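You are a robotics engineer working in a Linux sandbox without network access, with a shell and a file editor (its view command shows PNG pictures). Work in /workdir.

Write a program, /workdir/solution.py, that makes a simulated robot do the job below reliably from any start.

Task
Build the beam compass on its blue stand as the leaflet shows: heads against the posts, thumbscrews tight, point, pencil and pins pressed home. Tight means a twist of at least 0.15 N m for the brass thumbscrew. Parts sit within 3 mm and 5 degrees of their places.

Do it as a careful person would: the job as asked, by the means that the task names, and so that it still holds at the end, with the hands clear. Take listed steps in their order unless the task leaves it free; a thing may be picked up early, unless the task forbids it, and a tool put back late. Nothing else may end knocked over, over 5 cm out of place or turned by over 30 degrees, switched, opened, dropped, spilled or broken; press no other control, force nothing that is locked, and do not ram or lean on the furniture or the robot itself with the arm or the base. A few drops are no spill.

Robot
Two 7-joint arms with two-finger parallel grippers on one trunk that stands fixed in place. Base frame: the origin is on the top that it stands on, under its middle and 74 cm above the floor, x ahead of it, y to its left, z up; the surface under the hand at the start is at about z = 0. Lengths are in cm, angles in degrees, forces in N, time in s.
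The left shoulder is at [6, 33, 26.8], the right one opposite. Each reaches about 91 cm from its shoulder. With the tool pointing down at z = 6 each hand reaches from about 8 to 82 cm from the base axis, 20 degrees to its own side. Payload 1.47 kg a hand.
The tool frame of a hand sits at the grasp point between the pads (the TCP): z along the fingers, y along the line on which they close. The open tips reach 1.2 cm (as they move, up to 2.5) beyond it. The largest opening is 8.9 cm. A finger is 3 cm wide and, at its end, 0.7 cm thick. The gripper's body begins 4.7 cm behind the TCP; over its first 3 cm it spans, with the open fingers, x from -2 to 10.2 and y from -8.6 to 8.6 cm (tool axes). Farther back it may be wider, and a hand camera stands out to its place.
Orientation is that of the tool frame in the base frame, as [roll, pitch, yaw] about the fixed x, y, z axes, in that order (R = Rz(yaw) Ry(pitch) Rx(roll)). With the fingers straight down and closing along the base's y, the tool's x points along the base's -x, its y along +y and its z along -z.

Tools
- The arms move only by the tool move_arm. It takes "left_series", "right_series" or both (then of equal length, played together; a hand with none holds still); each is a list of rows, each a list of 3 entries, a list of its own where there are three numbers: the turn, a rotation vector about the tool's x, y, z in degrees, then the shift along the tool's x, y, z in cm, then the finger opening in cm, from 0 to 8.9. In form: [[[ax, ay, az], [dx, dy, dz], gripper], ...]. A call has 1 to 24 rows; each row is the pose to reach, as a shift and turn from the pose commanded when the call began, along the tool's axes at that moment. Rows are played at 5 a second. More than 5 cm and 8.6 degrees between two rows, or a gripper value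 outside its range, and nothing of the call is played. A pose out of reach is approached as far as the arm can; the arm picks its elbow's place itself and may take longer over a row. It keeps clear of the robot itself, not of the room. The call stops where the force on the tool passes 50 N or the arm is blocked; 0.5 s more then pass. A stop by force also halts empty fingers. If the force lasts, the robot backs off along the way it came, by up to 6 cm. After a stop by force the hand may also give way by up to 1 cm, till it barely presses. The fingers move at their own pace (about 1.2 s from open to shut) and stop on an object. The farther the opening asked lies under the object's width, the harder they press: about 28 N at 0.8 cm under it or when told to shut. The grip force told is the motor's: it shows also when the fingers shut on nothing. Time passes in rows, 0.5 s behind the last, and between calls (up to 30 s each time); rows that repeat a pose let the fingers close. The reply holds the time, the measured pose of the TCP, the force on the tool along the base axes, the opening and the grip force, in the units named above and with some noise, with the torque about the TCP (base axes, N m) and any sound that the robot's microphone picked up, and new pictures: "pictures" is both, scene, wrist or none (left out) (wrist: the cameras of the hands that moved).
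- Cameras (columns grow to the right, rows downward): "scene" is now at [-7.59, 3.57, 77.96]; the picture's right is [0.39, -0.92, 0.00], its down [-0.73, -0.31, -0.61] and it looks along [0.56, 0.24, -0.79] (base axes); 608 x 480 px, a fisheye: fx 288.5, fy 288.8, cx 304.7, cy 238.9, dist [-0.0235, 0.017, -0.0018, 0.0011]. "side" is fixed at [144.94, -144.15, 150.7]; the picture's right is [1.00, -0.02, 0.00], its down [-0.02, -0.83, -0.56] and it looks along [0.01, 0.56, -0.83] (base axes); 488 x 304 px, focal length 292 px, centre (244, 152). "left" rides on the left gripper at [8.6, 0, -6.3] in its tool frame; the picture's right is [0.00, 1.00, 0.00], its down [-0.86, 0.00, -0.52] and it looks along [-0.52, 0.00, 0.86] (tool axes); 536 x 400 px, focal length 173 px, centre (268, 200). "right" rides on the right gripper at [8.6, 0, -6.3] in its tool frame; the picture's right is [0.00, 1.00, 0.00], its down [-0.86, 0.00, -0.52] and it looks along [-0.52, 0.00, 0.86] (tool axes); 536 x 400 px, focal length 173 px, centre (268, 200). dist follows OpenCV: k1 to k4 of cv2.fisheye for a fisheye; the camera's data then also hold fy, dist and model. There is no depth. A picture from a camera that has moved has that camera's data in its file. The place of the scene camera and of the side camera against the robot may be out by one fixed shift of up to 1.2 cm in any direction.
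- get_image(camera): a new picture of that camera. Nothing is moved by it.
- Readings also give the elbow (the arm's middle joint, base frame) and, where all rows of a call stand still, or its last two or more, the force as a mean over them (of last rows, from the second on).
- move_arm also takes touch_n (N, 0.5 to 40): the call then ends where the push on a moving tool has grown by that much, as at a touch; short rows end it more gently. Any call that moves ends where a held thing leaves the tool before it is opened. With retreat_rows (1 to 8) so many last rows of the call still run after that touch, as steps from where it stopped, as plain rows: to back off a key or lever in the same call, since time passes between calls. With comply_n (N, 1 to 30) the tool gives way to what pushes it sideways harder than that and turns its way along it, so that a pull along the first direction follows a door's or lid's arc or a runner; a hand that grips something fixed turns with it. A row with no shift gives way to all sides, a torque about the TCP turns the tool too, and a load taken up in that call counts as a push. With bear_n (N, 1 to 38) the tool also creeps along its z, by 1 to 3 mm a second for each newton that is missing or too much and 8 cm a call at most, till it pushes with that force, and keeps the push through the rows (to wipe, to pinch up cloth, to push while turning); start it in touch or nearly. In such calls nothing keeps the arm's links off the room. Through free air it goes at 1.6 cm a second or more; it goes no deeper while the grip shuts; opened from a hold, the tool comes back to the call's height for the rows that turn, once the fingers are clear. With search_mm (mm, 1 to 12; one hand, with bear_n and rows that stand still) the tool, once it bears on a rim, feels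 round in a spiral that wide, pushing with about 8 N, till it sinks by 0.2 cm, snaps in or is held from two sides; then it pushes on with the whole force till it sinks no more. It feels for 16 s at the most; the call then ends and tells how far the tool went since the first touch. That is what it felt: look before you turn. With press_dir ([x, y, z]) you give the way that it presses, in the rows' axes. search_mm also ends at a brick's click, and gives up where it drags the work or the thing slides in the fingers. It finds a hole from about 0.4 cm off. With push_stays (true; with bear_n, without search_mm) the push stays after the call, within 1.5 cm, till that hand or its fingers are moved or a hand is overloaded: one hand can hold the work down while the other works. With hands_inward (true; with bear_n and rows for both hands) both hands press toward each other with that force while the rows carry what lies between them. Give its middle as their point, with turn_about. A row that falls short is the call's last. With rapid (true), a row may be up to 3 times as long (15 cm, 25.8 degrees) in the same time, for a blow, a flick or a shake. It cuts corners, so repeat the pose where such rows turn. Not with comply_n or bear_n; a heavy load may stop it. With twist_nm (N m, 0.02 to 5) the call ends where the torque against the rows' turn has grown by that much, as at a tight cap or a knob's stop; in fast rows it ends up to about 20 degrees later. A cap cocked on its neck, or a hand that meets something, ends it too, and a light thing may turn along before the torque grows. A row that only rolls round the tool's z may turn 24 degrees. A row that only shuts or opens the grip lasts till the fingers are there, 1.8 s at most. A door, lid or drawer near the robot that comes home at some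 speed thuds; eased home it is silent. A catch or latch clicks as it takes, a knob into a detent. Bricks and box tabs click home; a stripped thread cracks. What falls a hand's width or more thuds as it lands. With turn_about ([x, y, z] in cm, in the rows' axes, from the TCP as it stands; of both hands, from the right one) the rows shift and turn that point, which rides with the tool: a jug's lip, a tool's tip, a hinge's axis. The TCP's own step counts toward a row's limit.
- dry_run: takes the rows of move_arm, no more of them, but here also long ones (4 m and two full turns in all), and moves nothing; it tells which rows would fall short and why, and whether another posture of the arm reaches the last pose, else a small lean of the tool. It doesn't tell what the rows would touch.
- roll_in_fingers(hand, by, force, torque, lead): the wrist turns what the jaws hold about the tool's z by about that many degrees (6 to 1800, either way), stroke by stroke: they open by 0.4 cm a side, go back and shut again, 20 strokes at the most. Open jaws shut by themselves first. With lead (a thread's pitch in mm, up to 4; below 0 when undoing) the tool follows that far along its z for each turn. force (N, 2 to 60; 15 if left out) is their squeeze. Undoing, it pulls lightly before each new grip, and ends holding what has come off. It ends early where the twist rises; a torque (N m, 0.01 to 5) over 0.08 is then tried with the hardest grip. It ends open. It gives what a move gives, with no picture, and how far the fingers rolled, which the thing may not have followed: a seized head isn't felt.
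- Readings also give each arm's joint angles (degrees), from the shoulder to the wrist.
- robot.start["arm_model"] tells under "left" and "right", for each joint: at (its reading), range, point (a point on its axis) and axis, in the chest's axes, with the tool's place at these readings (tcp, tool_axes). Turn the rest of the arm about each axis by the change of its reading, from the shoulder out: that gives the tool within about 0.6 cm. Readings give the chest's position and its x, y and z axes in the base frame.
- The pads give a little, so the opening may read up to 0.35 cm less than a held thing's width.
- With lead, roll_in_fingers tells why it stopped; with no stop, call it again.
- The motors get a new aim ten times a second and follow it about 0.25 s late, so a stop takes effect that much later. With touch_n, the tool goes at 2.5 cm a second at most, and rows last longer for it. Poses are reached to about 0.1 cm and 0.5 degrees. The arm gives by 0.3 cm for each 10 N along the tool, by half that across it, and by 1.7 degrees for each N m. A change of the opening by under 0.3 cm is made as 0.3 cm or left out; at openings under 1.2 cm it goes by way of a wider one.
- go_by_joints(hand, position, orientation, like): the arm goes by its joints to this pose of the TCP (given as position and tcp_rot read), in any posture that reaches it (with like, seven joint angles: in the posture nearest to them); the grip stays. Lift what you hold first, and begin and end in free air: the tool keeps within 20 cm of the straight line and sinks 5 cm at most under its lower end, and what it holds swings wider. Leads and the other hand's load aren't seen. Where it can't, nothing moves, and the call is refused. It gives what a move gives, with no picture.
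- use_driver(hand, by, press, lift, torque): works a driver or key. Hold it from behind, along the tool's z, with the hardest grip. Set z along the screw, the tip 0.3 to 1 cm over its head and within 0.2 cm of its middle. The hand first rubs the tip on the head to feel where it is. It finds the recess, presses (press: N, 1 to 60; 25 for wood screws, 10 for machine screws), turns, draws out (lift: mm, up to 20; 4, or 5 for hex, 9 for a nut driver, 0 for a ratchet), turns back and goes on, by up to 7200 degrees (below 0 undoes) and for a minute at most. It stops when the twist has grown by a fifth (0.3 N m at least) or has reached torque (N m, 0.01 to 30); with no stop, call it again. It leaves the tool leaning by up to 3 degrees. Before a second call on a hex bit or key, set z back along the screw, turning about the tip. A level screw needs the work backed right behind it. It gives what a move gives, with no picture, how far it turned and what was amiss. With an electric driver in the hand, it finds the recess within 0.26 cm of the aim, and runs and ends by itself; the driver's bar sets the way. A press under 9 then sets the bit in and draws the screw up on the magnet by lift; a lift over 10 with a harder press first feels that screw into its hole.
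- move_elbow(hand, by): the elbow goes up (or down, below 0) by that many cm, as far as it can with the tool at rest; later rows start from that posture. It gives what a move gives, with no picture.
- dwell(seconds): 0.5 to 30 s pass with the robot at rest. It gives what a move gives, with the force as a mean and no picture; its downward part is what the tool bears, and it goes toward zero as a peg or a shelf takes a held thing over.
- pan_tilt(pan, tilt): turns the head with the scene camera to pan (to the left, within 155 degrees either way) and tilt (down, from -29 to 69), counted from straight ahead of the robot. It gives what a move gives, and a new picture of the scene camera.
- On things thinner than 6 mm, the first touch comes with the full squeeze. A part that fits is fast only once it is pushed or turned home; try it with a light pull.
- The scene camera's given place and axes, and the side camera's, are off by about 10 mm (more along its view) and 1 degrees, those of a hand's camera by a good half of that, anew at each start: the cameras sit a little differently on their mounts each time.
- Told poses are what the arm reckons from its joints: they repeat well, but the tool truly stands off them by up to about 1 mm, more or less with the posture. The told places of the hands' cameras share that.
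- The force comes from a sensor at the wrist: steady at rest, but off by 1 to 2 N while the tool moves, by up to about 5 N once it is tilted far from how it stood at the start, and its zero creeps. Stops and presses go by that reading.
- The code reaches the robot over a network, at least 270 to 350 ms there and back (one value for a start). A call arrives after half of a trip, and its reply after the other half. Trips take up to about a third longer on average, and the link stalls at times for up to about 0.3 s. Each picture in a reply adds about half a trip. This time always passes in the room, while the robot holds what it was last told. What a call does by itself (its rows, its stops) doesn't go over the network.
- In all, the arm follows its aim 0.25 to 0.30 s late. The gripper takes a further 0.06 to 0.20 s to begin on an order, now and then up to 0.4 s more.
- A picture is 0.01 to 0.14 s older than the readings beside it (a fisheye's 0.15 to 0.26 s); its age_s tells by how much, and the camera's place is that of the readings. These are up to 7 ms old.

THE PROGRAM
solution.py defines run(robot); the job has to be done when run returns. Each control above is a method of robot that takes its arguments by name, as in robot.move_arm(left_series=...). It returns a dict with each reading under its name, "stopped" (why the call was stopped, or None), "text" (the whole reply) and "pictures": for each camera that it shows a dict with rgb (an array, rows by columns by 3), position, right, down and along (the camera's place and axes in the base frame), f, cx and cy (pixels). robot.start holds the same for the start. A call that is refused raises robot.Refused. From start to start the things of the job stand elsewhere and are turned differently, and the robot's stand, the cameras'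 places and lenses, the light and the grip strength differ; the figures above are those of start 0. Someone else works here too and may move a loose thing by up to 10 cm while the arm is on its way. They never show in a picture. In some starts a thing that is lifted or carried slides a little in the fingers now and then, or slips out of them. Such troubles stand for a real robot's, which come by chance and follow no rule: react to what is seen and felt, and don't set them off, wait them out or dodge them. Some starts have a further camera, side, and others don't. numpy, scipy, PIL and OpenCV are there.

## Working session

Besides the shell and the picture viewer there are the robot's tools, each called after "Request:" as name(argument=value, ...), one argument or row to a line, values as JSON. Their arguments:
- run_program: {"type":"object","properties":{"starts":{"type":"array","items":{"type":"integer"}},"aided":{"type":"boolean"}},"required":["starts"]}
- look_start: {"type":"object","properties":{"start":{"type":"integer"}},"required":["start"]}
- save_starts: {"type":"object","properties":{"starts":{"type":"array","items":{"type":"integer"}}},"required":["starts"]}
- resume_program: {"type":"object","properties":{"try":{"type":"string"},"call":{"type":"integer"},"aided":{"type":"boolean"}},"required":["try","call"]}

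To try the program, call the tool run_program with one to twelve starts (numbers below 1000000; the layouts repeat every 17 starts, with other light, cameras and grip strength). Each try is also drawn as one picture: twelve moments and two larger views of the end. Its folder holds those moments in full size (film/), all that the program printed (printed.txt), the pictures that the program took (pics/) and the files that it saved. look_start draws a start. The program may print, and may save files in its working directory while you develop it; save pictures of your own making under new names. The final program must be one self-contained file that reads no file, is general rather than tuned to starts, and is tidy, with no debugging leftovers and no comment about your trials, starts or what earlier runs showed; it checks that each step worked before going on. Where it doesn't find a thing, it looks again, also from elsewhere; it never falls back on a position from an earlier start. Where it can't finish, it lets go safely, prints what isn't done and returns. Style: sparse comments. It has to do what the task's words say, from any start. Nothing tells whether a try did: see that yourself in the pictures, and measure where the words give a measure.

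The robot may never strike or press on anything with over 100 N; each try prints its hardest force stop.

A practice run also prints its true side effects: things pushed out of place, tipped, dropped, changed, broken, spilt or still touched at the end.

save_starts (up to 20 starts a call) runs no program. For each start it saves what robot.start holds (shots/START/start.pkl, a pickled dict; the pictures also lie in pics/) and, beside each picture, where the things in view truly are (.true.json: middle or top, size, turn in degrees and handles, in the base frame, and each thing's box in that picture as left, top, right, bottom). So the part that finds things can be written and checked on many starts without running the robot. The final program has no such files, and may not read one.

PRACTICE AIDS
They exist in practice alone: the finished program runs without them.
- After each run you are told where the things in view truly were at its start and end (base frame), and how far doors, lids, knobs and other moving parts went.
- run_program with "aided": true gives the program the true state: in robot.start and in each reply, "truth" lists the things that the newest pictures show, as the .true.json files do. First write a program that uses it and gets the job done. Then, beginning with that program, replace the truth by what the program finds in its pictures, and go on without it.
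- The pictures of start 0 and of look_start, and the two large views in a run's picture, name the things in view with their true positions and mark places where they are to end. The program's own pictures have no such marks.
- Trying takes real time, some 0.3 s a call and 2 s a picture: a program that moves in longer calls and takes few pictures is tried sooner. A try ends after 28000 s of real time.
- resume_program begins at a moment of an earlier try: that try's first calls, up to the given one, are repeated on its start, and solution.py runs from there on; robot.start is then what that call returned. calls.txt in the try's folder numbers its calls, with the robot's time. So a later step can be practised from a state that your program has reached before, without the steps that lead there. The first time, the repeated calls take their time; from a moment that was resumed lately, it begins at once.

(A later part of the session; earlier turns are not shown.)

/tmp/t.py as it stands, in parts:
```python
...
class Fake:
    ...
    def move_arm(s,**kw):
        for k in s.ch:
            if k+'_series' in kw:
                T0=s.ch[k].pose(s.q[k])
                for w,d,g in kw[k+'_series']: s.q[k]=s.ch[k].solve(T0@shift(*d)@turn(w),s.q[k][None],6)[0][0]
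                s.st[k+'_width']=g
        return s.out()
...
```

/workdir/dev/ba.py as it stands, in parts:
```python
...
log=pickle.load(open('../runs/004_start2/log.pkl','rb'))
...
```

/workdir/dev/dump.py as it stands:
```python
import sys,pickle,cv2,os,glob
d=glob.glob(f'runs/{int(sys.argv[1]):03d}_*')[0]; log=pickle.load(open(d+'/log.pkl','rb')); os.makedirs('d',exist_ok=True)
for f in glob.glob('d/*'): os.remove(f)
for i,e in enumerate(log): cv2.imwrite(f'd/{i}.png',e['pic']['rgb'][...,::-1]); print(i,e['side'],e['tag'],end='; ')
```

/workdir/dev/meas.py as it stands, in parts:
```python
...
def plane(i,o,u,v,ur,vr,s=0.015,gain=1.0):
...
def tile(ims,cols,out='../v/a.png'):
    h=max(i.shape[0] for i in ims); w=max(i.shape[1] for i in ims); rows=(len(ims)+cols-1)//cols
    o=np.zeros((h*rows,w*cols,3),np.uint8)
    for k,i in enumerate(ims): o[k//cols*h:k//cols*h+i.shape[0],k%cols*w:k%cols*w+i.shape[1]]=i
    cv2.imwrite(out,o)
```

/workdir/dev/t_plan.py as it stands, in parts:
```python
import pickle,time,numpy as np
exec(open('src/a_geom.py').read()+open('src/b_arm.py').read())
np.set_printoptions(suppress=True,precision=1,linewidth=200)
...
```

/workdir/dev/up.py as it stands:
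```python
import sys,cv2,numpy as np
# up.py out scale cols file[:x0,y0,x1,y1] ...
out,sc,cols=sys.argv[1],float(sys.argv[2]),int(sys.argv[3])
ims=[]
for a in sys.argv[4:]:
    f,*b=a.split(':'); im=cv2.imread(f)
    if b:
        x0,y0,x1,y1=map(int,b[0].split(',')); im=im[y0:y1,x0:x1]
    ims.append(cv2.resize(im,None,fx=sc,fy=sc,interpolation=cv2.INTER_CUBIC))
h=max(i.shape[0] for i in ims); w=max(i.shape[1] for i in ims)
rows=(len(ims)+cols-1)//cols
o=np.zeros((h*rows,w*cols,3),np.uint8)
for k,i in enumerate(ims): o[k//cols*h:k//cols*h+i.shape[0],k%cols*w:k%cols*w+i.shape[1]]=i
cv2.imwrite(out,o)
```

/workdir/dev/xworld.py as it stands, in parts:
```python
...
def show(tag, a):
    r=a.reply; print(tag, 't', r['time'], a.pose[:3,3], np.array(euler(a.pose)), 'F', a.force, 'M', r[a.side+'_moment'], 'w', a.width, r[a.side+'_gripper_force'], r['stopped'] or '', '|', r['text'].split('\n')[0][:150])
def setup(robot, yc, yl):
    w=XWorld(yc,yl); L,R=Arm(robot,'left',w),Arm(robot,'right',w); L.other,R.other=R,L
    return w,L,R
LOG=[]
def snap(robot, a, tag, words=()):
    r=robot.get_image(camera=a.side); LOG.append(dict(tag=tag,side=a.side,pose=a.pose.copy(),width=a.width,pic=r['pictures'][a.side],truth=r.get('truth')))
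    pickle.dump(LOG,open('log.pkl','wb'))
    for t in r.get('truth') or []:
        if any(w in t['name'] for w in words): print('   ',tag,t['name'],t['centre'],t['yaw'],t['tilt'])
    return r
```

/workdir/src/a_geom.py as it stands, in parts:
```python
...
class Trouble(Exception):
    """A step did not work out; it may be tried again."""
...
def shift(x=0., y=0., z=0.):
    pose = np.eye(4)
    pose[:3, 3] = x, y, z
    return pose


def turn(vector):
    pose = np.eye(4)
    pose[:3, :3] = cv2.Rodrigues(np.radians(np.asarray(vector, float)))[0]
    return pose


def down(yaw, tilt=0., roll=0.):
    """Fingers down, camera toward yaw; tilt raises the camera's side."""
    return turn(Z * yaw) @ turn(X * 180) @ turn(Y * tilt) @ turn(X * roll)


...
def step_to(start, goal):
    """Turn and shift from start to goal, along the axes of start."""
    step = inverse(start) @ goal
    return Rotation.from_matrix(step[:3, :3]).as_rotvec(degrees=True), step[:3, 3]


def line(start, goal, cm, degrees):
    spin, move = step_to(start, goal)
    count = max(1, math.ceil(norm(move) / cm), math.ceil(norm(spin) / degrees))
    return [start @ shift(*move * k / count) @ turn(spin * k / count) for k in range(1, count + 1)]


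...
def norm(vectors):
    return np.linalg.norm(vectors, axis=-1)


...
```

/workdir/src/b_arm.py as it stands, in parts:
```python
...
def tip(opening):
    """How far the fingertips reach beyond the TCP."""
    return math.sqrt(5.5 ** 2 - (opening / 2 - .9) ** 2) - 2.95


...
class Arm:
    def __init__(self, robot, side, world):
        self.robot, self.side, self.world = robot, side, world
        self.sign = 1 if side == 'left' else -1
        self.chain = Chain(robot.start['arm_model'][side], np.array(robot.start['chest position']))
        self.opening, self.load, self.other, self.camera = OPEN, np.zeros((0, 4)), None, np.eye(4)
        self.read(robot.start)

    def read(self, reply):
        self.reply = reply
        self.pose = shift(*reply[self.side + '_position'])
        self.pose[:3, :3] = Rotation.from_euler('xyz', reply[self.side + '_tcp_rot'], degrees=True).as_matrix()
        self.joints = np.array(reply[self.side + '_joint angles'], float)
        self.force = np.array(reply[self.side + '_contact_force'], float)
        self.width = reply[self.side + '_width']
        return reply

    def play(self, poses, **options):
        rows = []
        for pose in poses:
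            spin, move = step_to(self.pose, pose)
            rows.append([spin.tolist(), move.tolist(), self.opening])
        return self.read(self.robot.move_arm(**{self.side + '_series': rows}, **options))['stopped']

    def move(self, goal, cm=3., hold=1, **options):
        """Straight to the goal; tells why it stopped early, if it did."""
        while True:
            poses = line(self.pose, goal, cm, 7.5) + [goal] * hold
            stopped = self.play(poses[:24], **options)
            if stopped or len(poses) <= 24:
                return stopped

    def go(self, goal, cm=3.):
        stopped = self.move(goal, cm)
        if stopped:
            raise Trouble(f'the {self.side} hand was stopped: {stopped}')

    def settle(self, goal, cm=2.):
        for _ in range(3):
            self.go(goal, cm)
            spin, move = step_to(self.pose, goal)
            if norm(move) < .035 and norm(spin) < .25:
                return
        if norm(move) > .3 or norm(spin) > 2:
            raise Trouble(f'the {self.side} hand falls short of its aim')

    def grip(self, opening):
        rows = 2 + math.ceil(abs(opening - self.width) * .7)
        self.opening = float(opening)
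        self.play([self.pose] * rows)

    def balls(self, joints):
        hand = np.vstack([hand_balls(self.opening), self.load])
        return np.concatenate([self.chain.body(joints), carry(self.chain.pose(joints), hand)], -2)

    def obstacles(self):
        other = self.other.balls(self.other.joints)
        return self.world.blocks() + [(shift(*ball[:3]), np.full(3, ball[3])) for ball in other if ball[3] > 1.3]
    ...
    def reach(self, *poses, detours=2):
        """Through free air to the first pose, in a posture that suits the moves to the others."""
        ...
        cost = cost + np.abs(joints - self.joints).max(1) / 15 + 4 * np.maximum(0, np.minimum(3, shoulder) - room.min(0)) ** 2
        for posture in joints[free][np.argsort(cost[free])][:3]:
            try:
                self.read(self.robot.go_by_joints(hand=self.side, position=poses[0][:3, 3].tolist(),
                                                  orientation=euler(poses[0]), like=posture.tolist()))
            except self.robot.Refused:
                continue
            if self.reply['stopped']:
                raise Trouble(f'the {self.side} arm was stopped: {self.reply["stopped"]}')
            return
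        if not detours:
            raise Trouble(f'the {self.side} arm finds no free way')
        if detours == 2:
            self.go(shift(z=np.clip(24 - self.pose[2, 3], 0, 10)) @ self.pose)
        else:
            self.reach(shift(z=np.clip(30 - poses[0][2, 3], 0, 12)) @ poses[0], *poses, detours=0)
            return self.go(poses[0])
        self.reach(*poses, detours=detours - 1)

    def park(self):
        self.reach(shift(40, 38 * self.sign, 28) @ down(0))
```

View /workdir/v/a.png

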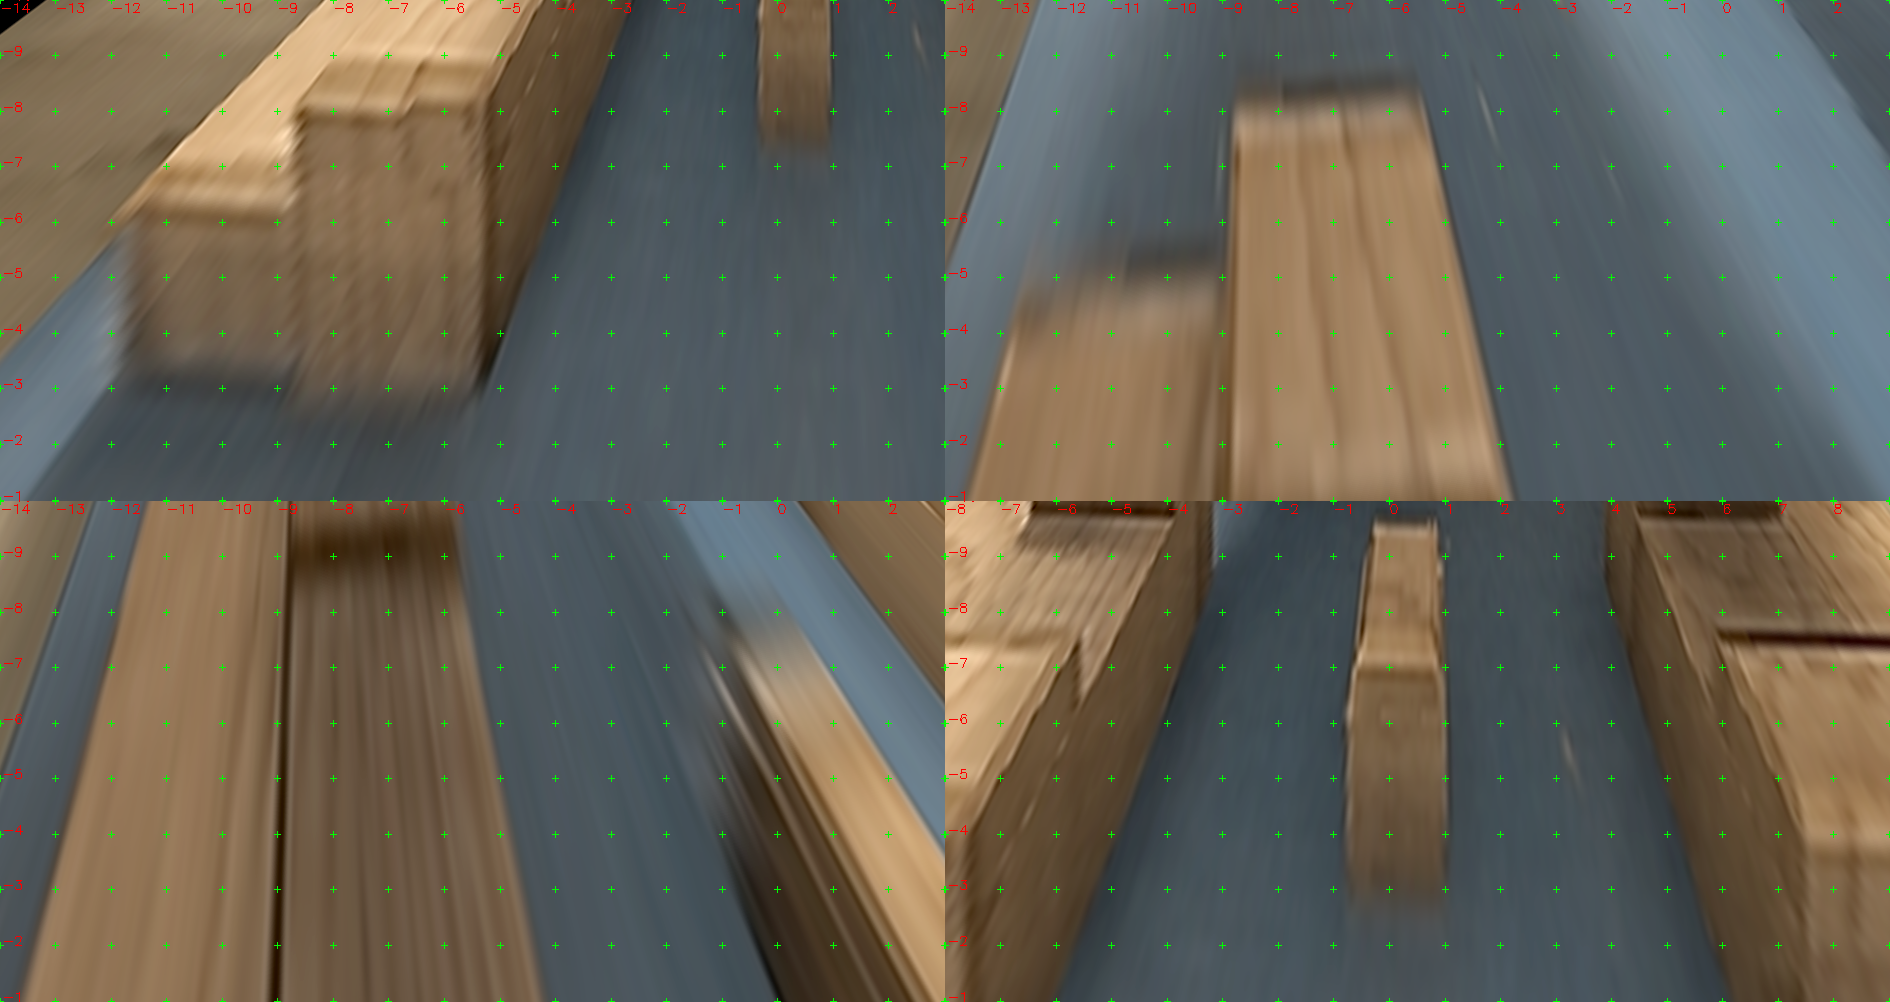

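```bash
cd /workdir; python3 dev/up.py v/a.png 1.2 3 d/{0,2,4,5,6,15,17,18,19}.png; cat > dev/m2.py <<'E'
import pickle,glob,numpy as np,meas
from meas import *
def use(n):
    d=glob.glob(f'/workdir/runs/{n:03d}_*')[0]; L=pickle.load(open(d+'/log.pkl','rb'))
    meas.log=[dict(side=e['side'],pictures={e['side']:e['pic']}) for e in L]; return L
E
cd dev; python3 - <<'E'
from m2 import *
use(9); ims=[]
ims.append(plane(0,[43.45,5,0],[0,1,0],[0,0,-1],(-16,-4),(-10,0),s=0.016,gain=1.2))
ims.append(plane(17,[39.6,5,0],[0,1,0],[0,0,-1],(-17,-5),(-11,-1),s=0.016,gain=1.2))
ims.append(plane(4,[39,-4,0],[1,0,0],[0,0,-1],(-5,7),(-10,0),s=0.016,gain=1.2))
a=np.radians(20); u=np.array([np.cos(a),np.sin(a),0]); v=np.array([-np.sin(a),np.cos(a),0])
ims.append(plane(19,np.array([31.6,-18.9,.9])-1.5*v,u,[0,0,-1],(-3.5,3.5),(-4.5,1),s=0.009,gain=1.8))
tile(ims,2,'../v/b.png')
E
```

```text
(no output)
```

View /workdir/v/a.png

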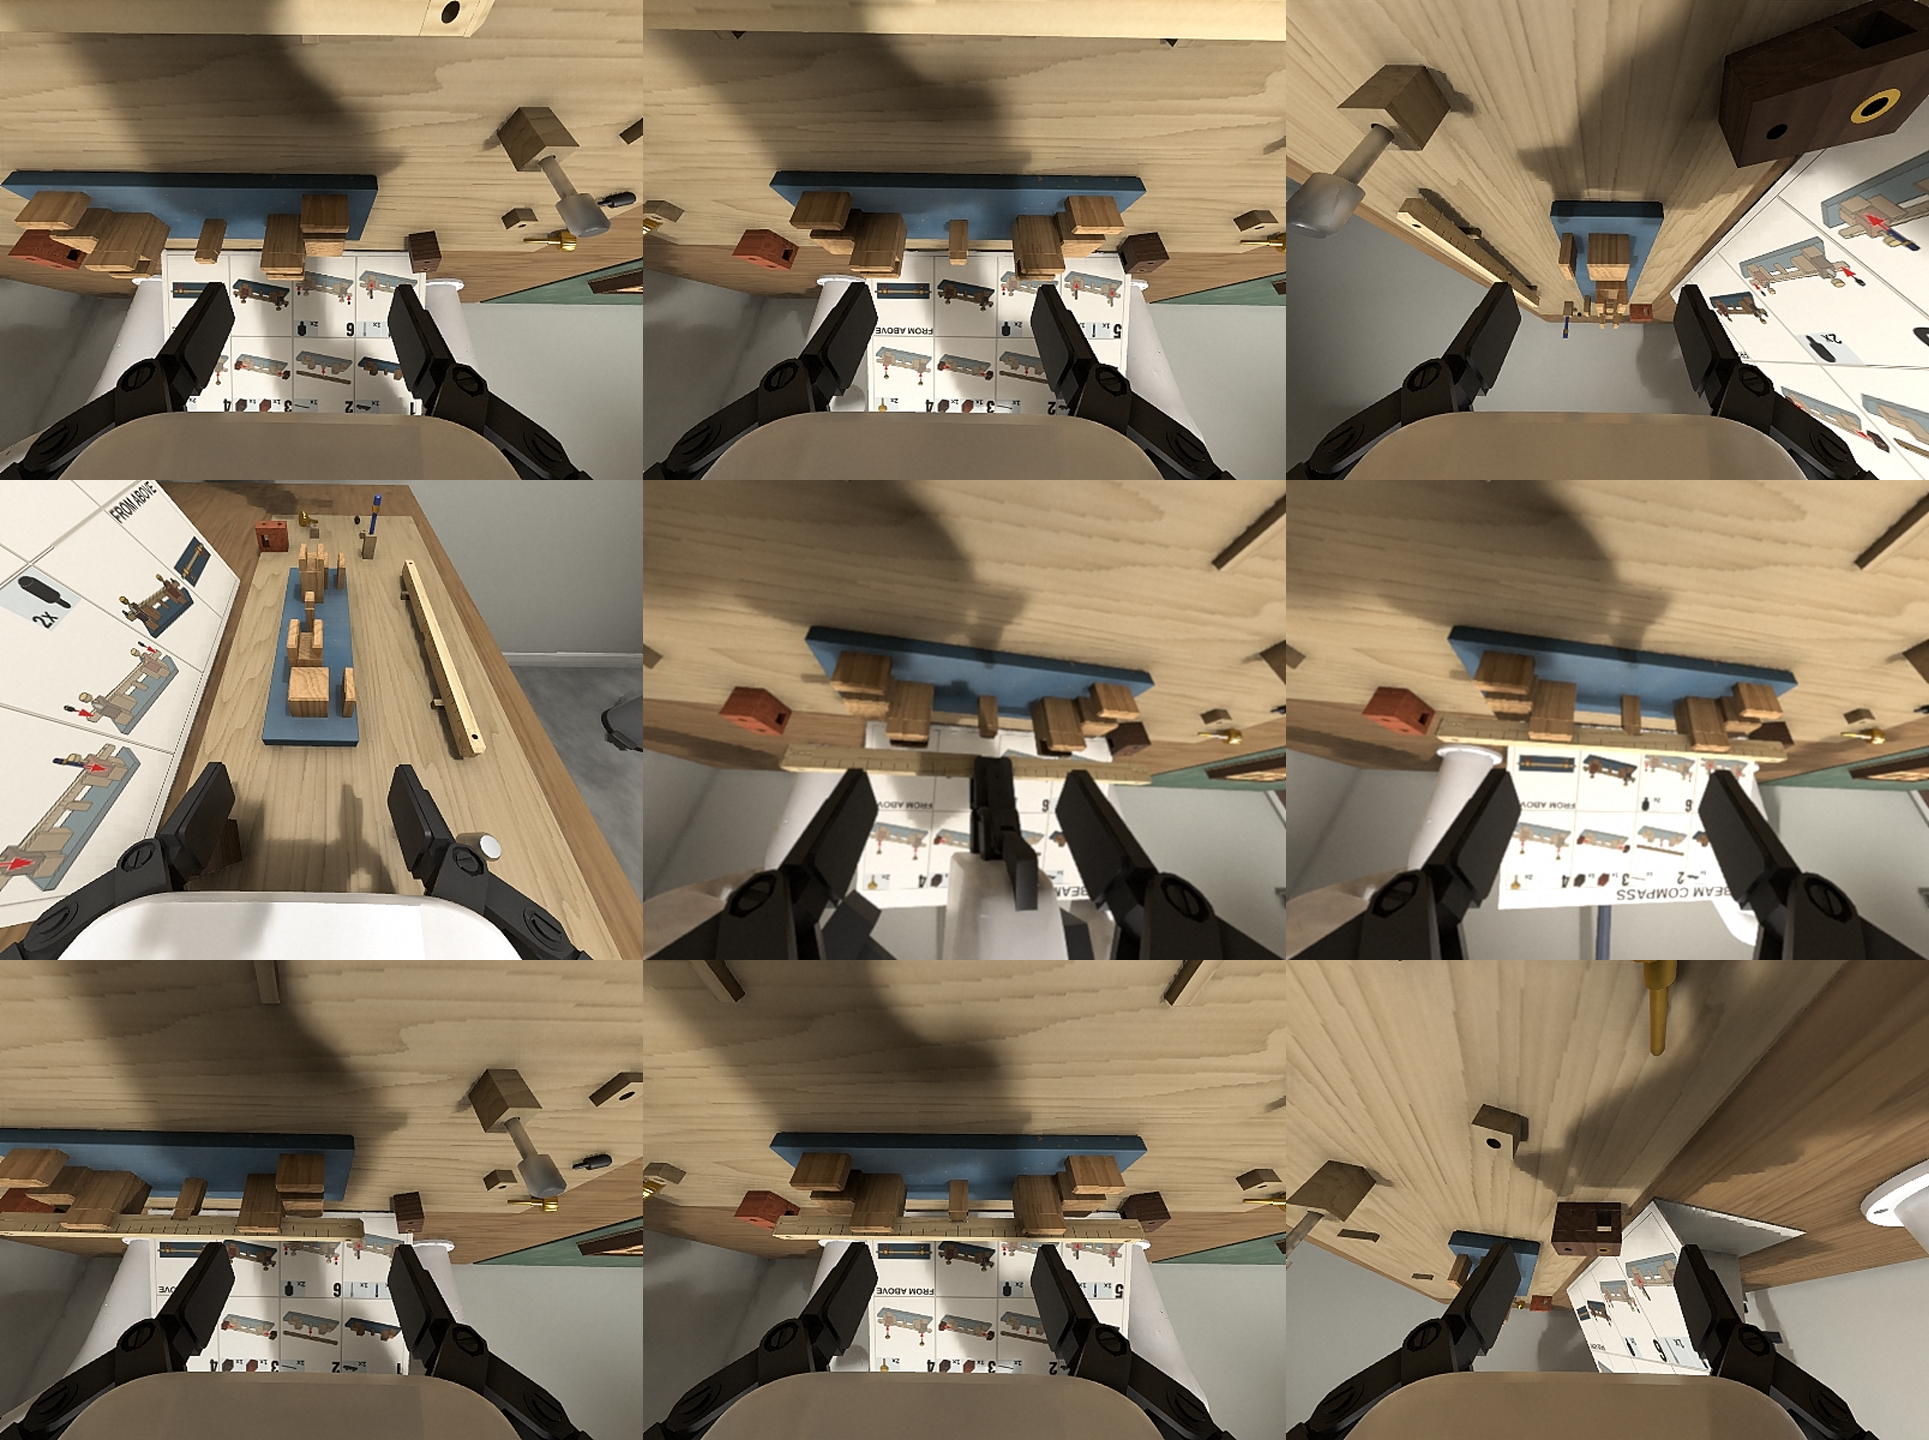

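View /workdir/v/b.png

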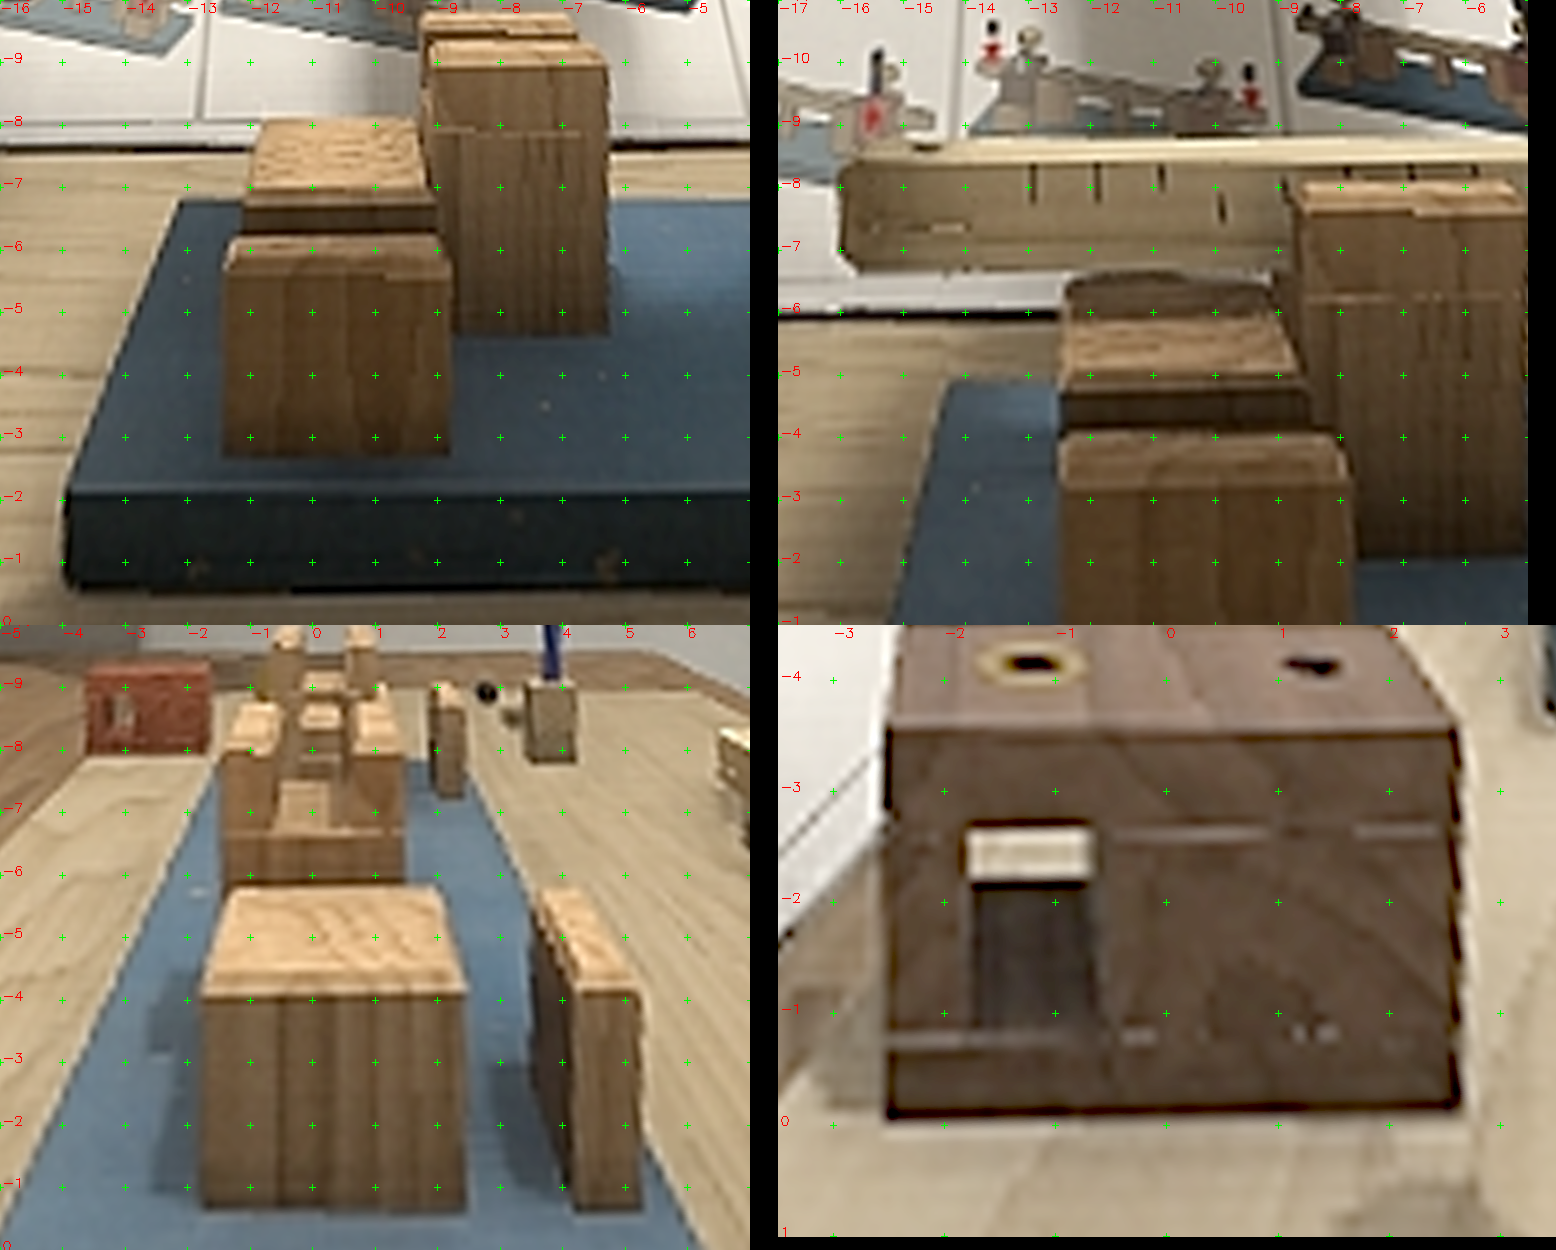

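```bash
cd /workdir/dev; python3 - <<'E'
from meas import *
ims=[]
for i,c in ((25,[33.7,-33.5,1.7]),(60,[37.3,41.5,1.7]),(28,[41.4,-32.3,1.5]),(63,[47.6,42.3,1.5])):
    ims.append(plane(i,c,[1,0,0],[0,-1,0],(-3,3),(-3,3),s=0.013,gain=1.3))
tile(ims,4)
E
```

```text
(no output)
```

View /workdir/v/a.png

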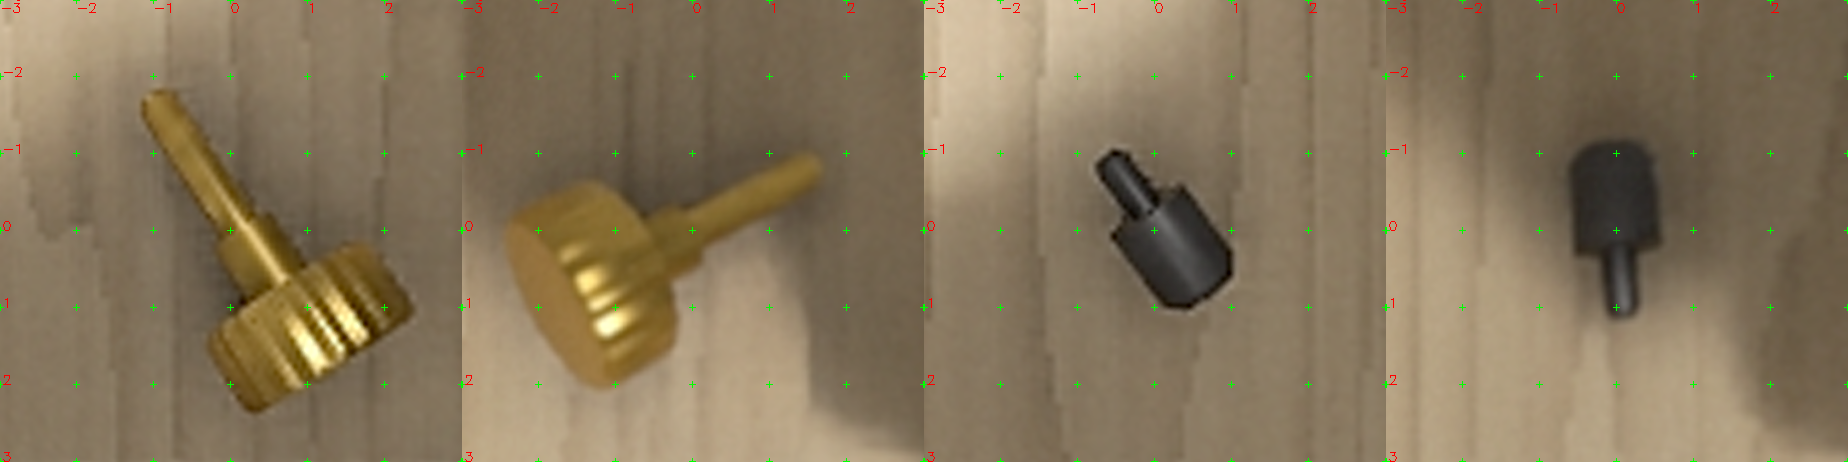

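```bash
cd /workdir; python3 - <<'E'
s=open('src/b_arm.py').read()
a=s.index("    def play(self"); b=s.index("    def balls(self, joints)")
s=s[:a]+'''    def play(self, poses, **options):
        """Rows count from the commanded pose, so that is tracked beside the measured one."""
        rows = [[*(part.tolist() for part in step_to(self.aim, pose)), self.opening] for pose in poses]
        stopped = self.read(self.robot.move_arm(**{self.side + '_series': rows}, **options))['stopped']
        spin, move = step_to(poses[-1], self.pose)
        trust = 1 if stopped or 'bear_n' in options or 'comply_n' in options or norm(move) > .2 or norm(spin) > 1 else .3
        self.aim = poses[-1] @ shift(*move * trust) @ turn(spin * trust)
        return stopped

    def move(self, goal, cm=3., hold=1, **options):
        """Straight to the goal; tells why it stopped early, if it did."""
        while True:
            poses = line(self.aim, goal, cm, 7.5) + [goal] * hold
            stopped = self.play(poses[:24], **options)
            if stopped or len(poses) <= 24:
                return stopped

    def go(self, goal, cm=3.):
        stopped = self.move(goal, cm)
        if stopped:
            raise Trouble(f'the {self.side} hand was stopped: {stopped}')

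    def settle(self, goal, cm=2.):
        for _ in range(3):
            self.go(goal, cm)
            spin, move = step_to(self.pose, goal)
            if norm(move) < .07 and norm(spin) < .35:
                return
        if norm(move) > .3 or norm(spin) > 2:
            raise Trouble(f'the {self.side} hand falls short of its aim')

    def grip(self, opening):
        rows = 2 + math.ceil(abs(opening - self.width) * .7)
        self.opening = float(opening)
        self.play([self.aim] * rows)

    def bear(self, newtons, rows, way=-Z, **options):
        return self.play([self.aim] * rows, bear_n=newtons, press_dir=(way @ self.aim[:3, :3]).tolist(), **options)

'''+s[b:]
s=s.replace("""        self.width = reply[self.side + '_width']
""","""        self.width, self.aim = reply[self.side + '_width'], self.pose
""")
s=s.replace("""        rows = [[*(part""","""        rows = [[*(part""")
s=s.replace("""                raise Trouble(f'the {self.side} arm was stopped: {self.reply["stopped"]}')
            return
""","""                raise Trouble(f'the {self.side} arm was stopped: {self.reply["stopped"]}')
            self.aim = poses[0]
            return
""")
open('src/b_arm.py','w').write(s)
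E
cat > dev/x3.py <<'E'
def hold(a,S):
    s=a.sign; at=S@shift(0,6.7*s,8.5+tip(0))@down(90*s)
    a.reach(shift(z=5)@at,at); a.grip(0); a.go(shift(z=.5)@at); a.move(shift(z=-.5)@at,cm=.15,hold=0,touch_n=3); show('holdtouch',a)
    a.bear(14,8,push_stays=True); show('hold',a)
def run(robot):
    w,L,R=setup(robot,5,-1.1); S=w.S
    L.park(); R.park()
    g=shift(54,5,1.8+.3+2.53)@down(90); put=S@shift(0,0,6.7+.3+2.53)@down(90)
    R.reach(shift(z=10)@g, g, shift(z=10)@g, shift(z=5)@put, put); R.grip(4)
    R.settle(g); R.grip(0); R.go(shift(z=10)@g); R.settle(shift(z=2.2)@put)
    R.move(shift(z=-.6)@put,cm=.15,hold=0,touch_n=3,comply_n=1.5); show('touch',R); R.bear(6,6,comply_n=1); show('bear',R)
    R.grip(4); R.go(shift(z=6)@put); snap(robot,R,'putup',['beam','stand'])
    for a,c,az in ((R,(31.6,-18.9),20),(L,(31.0,30.6),2)):
        s=a.sign
        H=shift(*c,.9)@turn(Z*az); G=shift(0,.4*s,1.2+2.25)@down(-90*s)
        end=S@shift(1.25,10.5*s,5.93); start=shift(0,8.2*s,0)@end
        a.reach(shift(z=10)@H@G,H@G); a.grip(7.5); snap(robot,a,'overhead',['head'])
        a.settle(H@G); a.grip(0); show('grip',a); a.go(shift(z=10)@H@G); snap(robot,a,'lifthead',['head'])
        a.reach(shift(z=6)@start@G,start@G,end@G); a.settle(start@G); show('start',a); snap(robot,a,'start',['head','beam'])
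        hold(a.other,S)
        for d in (1.5,3,4.5,6,7.5,8.7):
            st=a.move(shift(0,-s*d,0)@start@G,cm=.25,hold=0,touch_n=6,comply_n=2); show('slide',a)
            if st: break
        snap(robot,a,'slid',['head','beam','stand'])
        a.grip(7.5); a.go(shift(z=8)@a.pose); snap(robot,a,'headup',['head','beam'])
        a.other.go(shift(z=8)@a.other.pose); a.park(); a.other.park()
    snap(robot,R,'done',['head','beam','stand'])
E
cat src/a_geom.py src/b_arm.py dev/xworld.py dev/x3.py > solution.py
```

```text
(no output)
```

Request:
run_program(
  starts=[2],
  aided=true,
)

```text
start 2: the program ran to its end; ended at 139 s after 69 calls; force stops 0; side effects: none; picture: runs/010_start2/film.png
truly, at the start (base frame, cm): compass beam middle [54.0, 5.0, 2.7], turned 90.0 degrees; dark sliding head middle [31.6, -18.9, 2.7], turned 110.0 degrees; red sliding head middle [31.0, 30.6, 2.7], turned 92.0 degrees; brass thumbscrew middle [33.7, -33.5, 1.7], turned 166.0 degrees; steel centre point middle [48.5, -18.0, 4.9], turned 90.0 degrees; black stop pin middle [41.4, -32.3, 1.5], turned -144.0 degrees; brass thumbscrew middle [37.3, 41.5, 1.7], turned 75.0 degrees; blue pencil stub middle [48.6, 28.0, 4.9], turned 90.0 degrees; black stop pin middle [47.6, 42.3, 1.5], turned -176.0 degrees; compass stand middle [39.5, 5.0, 4.6], turned 90.0 degrees; compass leaflet middle [17.0, -1.1, 13.3], turned 91.0 degrees; compass board middle [44.5, 5.0, 2.2], turned 90.0 degrees
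truly, at the end (base frame, cm): compass beam middle [39.1, 5.0, 7.6], turned 90.0 degrees; dark sliding head middle [33.5, -18.3, 2.7], turned 110.0 degrees; red sliding head middle [40.8, 24.2, 2.4], turned 17.0 degrees; brass thumbscrew middle [33.7, -33.5, 1.7], turned 165.0 degrees; steel centre point middle [48.5, -17.9, 4.9], turned 90.0 degrees; black stop pin middle [41.4, -32.3, 1.5], turned -144.0 degrees; brass thumbscrew middle [37.3, 41.5, 1.7], turned 75.0 degrees; blue pencil stub middle [48.6, 28.0, 4.9], turned 90.0 degrees; black stop pin middle [47.6, 42.3, 1.5], turned -175.0 degrees; compass stand middle [39.6, 5.0, 4.6], turned 90.0 degrees; compass board middle [44.5, 5.0, 2.2], turned 90.0 degrees
 in row 3 (right hand): the force on the tool changed by as much as was asked; the commanded pose now lies on the row's line, as far along as the tool got | time: 71.8
    slid compass beam [39.1, 5.0, 7.6] 90.0 0
    slid dark sliding head [33.5, -18.3, 2.7] 110.0 0
    slid red sliding head [31.0, 30.6, 2.7] 92.0 0
    slid compass stand [39.5, 5.0, 4.6] 90.0 0
    headup compass beam [39.1, 5.0, 7.6] 90.0 0
    headup dark sliding head [33.5, -18.3, 2.7] 110.0 0
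    headup red sliding head [31.0, 30.6, 2.7] 92.0 0
    overhead dark sliding head [33.5, -18.3, 2.7] 110.0 0
    overhead red sliding head [31.0, 30.6, 2.7] 92.0 0
grip t 101.3 [30.98 30.98  4.36] [-180.     0.1  -88.1] F [0.1 0.  0.6] M [0.03, 0.0, 0.0] w 5.28 27.6  | time: 101.3
    lifthead dark sliding head [33.5, -18.3, 2.7] 110.0 0
    lifthead red sliding head [31.0, 30.7, 12.7] 92.0 0
start t 107.2 [40.22 24.07  9.34] [179.8  -0.1 -90. ] F [ 0.   0.  -0.1] M [0.0, 0.0, 0.0] w 5.28 27.5  | time: 107.2
    start compass beam [39.1, 5.0, 7.6] 90.0 0
    start dark sliding head [33.5, -18.3, 2.7] 110.0 0
    start red sliding head [40.2, 23.7, 7.7] 90.0 0
holdtouch t 118.8 [39.01 -1.7  10.94] [179.9  -0.  -89.7] F [-0.4 -0.6  0.6] M [0.07, -0.01, 0.0] w 0.0 22.6 stopped in row 6 (right hand): the force on the tool changed by as much as was asked; the commanded pose now lies on the row's line, as far along as the tool got | time: 118.8
hold t 121.2 [39.06 -1.66 10.93] [179.9  -0.  -89.7] F [-5.9 -5.9 14.4] M [-0.06, 0.12, 0.0] w 0.0 21.7  | time: 121.2
slide t 123.3 [40.33 22.7   9.39] [179.9   0.1 -89.9] F [ 1.1  0.6 -0.9] M [0.0, -0.01, 0.01] w 5.28 27.4  | time: 123.3
slide t 124.7 [40.28 22.54  9.36] [179.8   0.3 -89.8] F [ 0.9  0.8 -0.1] M [0.0, -0.01, 0.0] w 5.28 27.6 stopped in row 3 (left hand): the force on the tool changed by as much as was asked; the commanded pose now lies on the row's line, as far along as the tool got | time: 124.7
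    slid compass beam [39.1, 5.0, 7.6] 90.0 0
    slid dark sliding head [33.5, -18.3, 2.7] 110.0 0
    slid red sliding head [40.3, 22.1, 7.7] 90.0 0
    slid compass stand [39.6, 5.0, 4.6] 90.0 0
    headup compass beam [39.1, 5.0, 7.6] 90.0 0
    headup dark sliding head [33.5, -18.3, 2.7] 110.0 0
    headup red sliding head [40.8, 24.2, 2.4] 17.0 90
    done compass beam [39.1, 5.0, 7.6] 90.0 0
    done dark sliding head [33.5, -18.3, 2.7] 110.0 0
    done red sliding head [40.8, 24.2, 2.4] 17.0 90
    done compass stand [39.6, 5.0, 4.6] 90.0 0
```

```bash
cd /workdir; cut -c1-130 runs/010_start2/printed.txt | head -24; python3 dev/dump.py 10; python3 dev/up.py v/a.png 2.2 3 d/{1,2,3,7,8,9}.png:130,130,400,330
```

```text
touch t 29.6 [39.    4.94 10.91] [-179.9    0.    89.9] F [-0.1  0.  -0.5] M [0.0, -0.02, 0.01] w 1.2 27.8 stopped in row 8 (right
bear t 31.7 [39.    4.97  9.59] [-179.9    0.    89.9] F [-0.5 -0.3  2.3] M [0.24, 0.02, 0.07] w 1.2 27.7  | time: 31.7
    putup compass beam [39.0, 5.0, 7.6] 90.0 0
    putup compass stand [39.5, 5.0, 4.6] 90.0 0
    overhead dark sliding head [31.6, -18.9, 2.7] 110.0 0
    overhead red sliding head [31.0, 30.6, 2.7] 92.0 0
grip t 48.4 [ 31.83 -19.24   4.35] [-179.9   -0.1  110. ] F [-0.1 -0.4 -0.1] M [0.05, -0.01, 0.01] w 3.24 18.5 stopped in row 1 (r
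    lifthead dark sliding head [33.5, -18.3, 2.7] 110.0 0
    lifthead red sliding head [31.0, 30.6, 2.7] 92.0 0
start t 54.2 [ 40.29 -14.1    9.38] [-179.9   -0.    90.1] F [ 0.  -0.2  0.1] M [0.02, 0.0, 0.0] w 3.24 18.4  | time: 54.2
    start compass beam [39.0, 5.0, 7.6] 90.0 0
    start dark sliding head [33.5, -18.3, 2.7] 110.0 0
    start red sliding head [31.0, 30.6, 2.7] 92.0 0
holdtouch t 65.6 [38.92 11.65 10.94] [179.9  -0.1  89.9] F [ 0.1 -0.1  0.3] M [0.02, 0.01, -0.01] w 0.0 22.5 stopped in row 6 (lef
hold t 68.1 [38.96 11.63 10.92] [-179.9    0.1   89.9] F [-4.4  2.2 12.2] M [0.02, 0.11, -0.04] w 0.0 22.0  | time: 68.1
slide t 70.5 [ 40.31 -12.7    9.43] [-179.9    0.1   90.1] F [ 0.2 -3.1  0.8] M [-0.02, -0.01, 0.02] w 3.24 18.0  | time: 70.5
slide t 71.8 [ 40.32 -12.7    9.43] [-179.8    0.2   89.9] F [-0.1 -0.9 -0.4] M [0.01, -0.06, -0.01] w 3.24 18.5 stopped in row 3 
    slid compass beam [39.1, 5.0, 7.6] 90.0 0
    slid dark sliding head [33.5, -18.3, 2.7] 110.0 0
    slid red sliding head [31.0, 30.6, 2.7] 92.0 0
    slid compass stand [39.5, 5.0, 4.6] 90.0 0
    headup compass beam [39.1, 5.0, 7.6] 90.0 0
    headup dark sliding head [33.5, -18.3, 2.7] 110.0 0
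    headup red sliding head [31.0, 30.6, 2.7] 92.0 0
0 right putup; 1 right overhead; 2 right lifthead; 3 right start; 4 right slid; 5 right headup; 6 left overhead; 7 left lifthead; 8 left start; 9 left slid; 10 left headup; 11 right done; 
```

View /workdir/v/a.png

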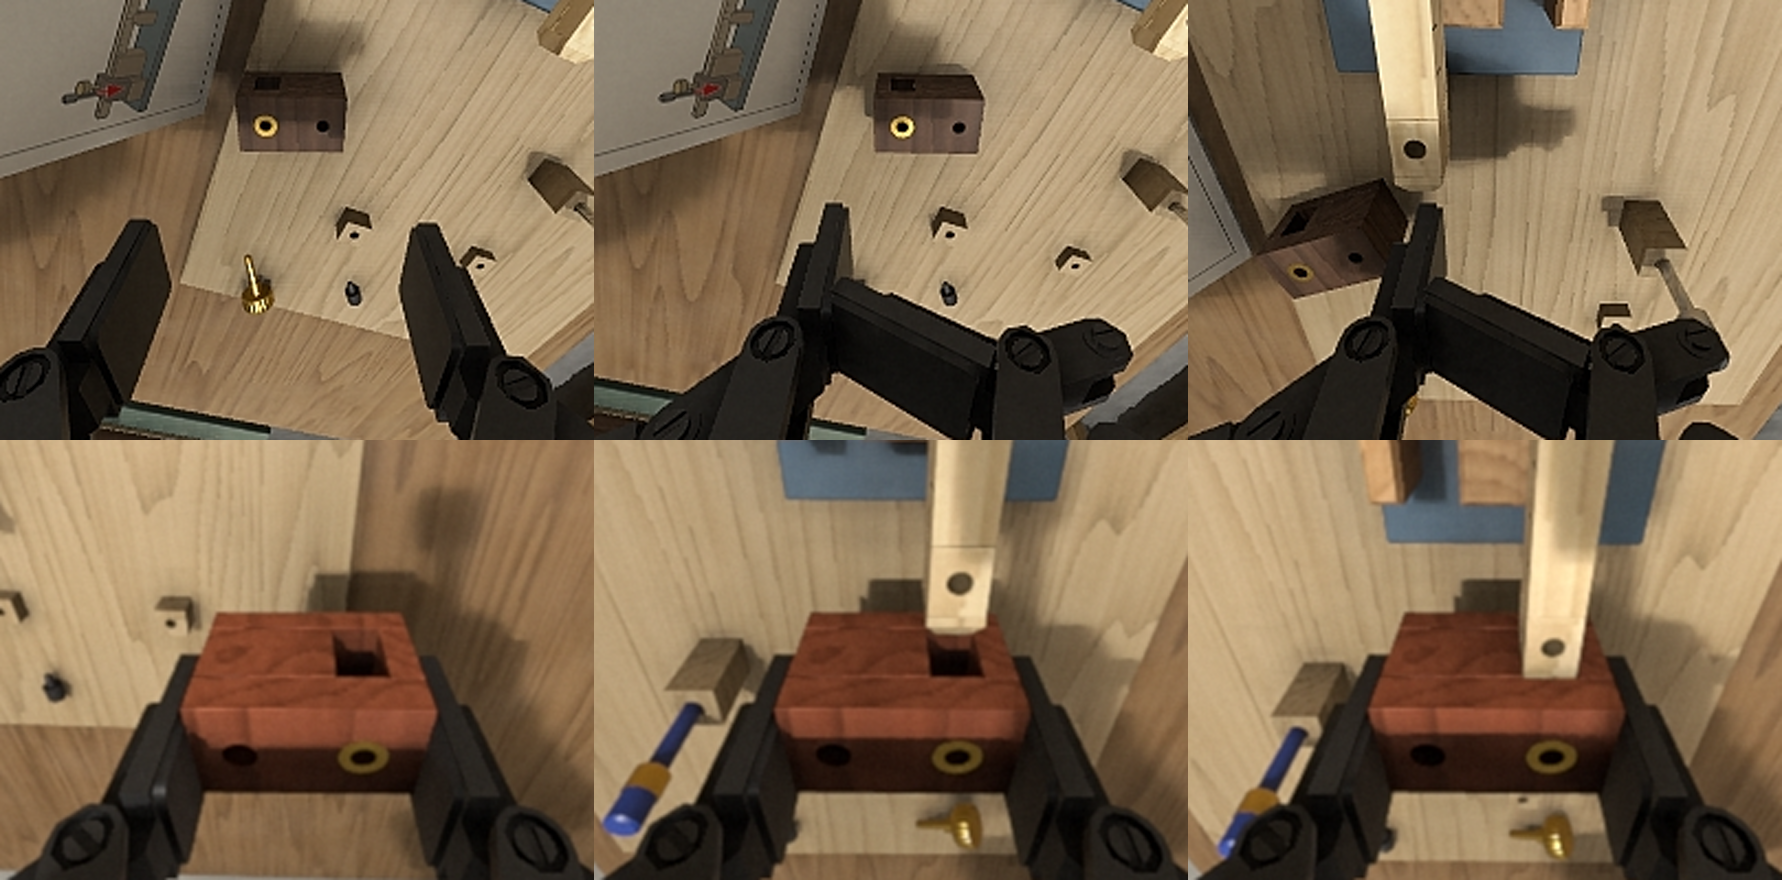

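```bash
cd /workdir; grep -n "^grip t 48" runs/010_start2/printed.txt; cut -c1-200 runs/010_start2/calls.txt | sed -n 12,32p; ls runs/010_start2/film runs/010_start2/
```

```text
7:grip t 48.4 [ 31.83 -19.24   4.35] [-179.9   -0.1  110. ] F [-0.1 -0.4 -0.1] M [0.05, -0.01, 0.01] w 3.24 18.5 stopped in row 1 (right hand): the held thing left the tool; the commanded pose is now the measured one | time: 48.4
12 29.6 s move_arm
13 31.7 s move_arm
14 34.0 s move_arm
15 35.5 s move_arm
16 35.8 s get_image
17 38.4 s move_arm
18 40.9 s move_arm
19 41.3 s get_image
20 43.5 s move_arm
21 44.8 s move_arm
22 46.0 s move_arm
23 48.4 s move_arm
24 50.2 s move_arm
25 50.5 s get_image
26 52.5 s go_by_joints
27 54.2 s move_arm
28 54.6 s get_image
29 58.2 s move_arm
30 62.1 s move_arm
31 63.6 s move_arm
32 65.6 s move_arm
runs/010_start2/:
calls.txt
film
film.png
log.pkl
pics
printed.txt
solution.py

runs/010_start2/film:
00_0s.png
01_14s.png
02_26s.png
03_38s.png
04_50s.png
05_64s.png
06_77s.png
07_89s.png
08_101s.png
09_115s.png
10_131s.png
11_139s.png
```

```bash
cd /workdir; cat > dev/x4.py <<'E'
def run(robot):
    w,L,R=setup(robot,5,-1.1); S=w.S
    R.opening=7.5; show('at',R); snap(robot,R,'at',['dark'])
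    R.opening=0.; R.play([R.aim]*7); show('grip',R); print(R.reply['text']); snap(robot,R,'g',['dark'])
    R.grip(8.9); show('open',R); snap(robot,R,'o',['dark'])
    R.go(shift(z=6)@R.pose); R.grip(0); show('shut',R); snap(robot,R,'o',['dark']); R.grip(8.9); snap(robot,R,'o',['dark'])
E
sed -i 's/self.opening, self.load, self.other, self.camera = OPEN,/self.opening, self.load, self.other, self.camera = OPEN,/' src/b_arm.py
python3 - <<'E'
s=open('/workdir/dev/xworld.py').read()
s=s.replace("def setup(robot, yc, yl):\n","def setup(robot, yc, yl):\n    if 'arm_model' not in robot.start: print('no model in start', list(robot.start))\n")
open('/workdir/dev/xworld.py','w').write(s)
E
cat src/a_geom.py src/b_arm.py dev/xworld.py dev/x4.py > solution.py
```

```text
(no output)
```

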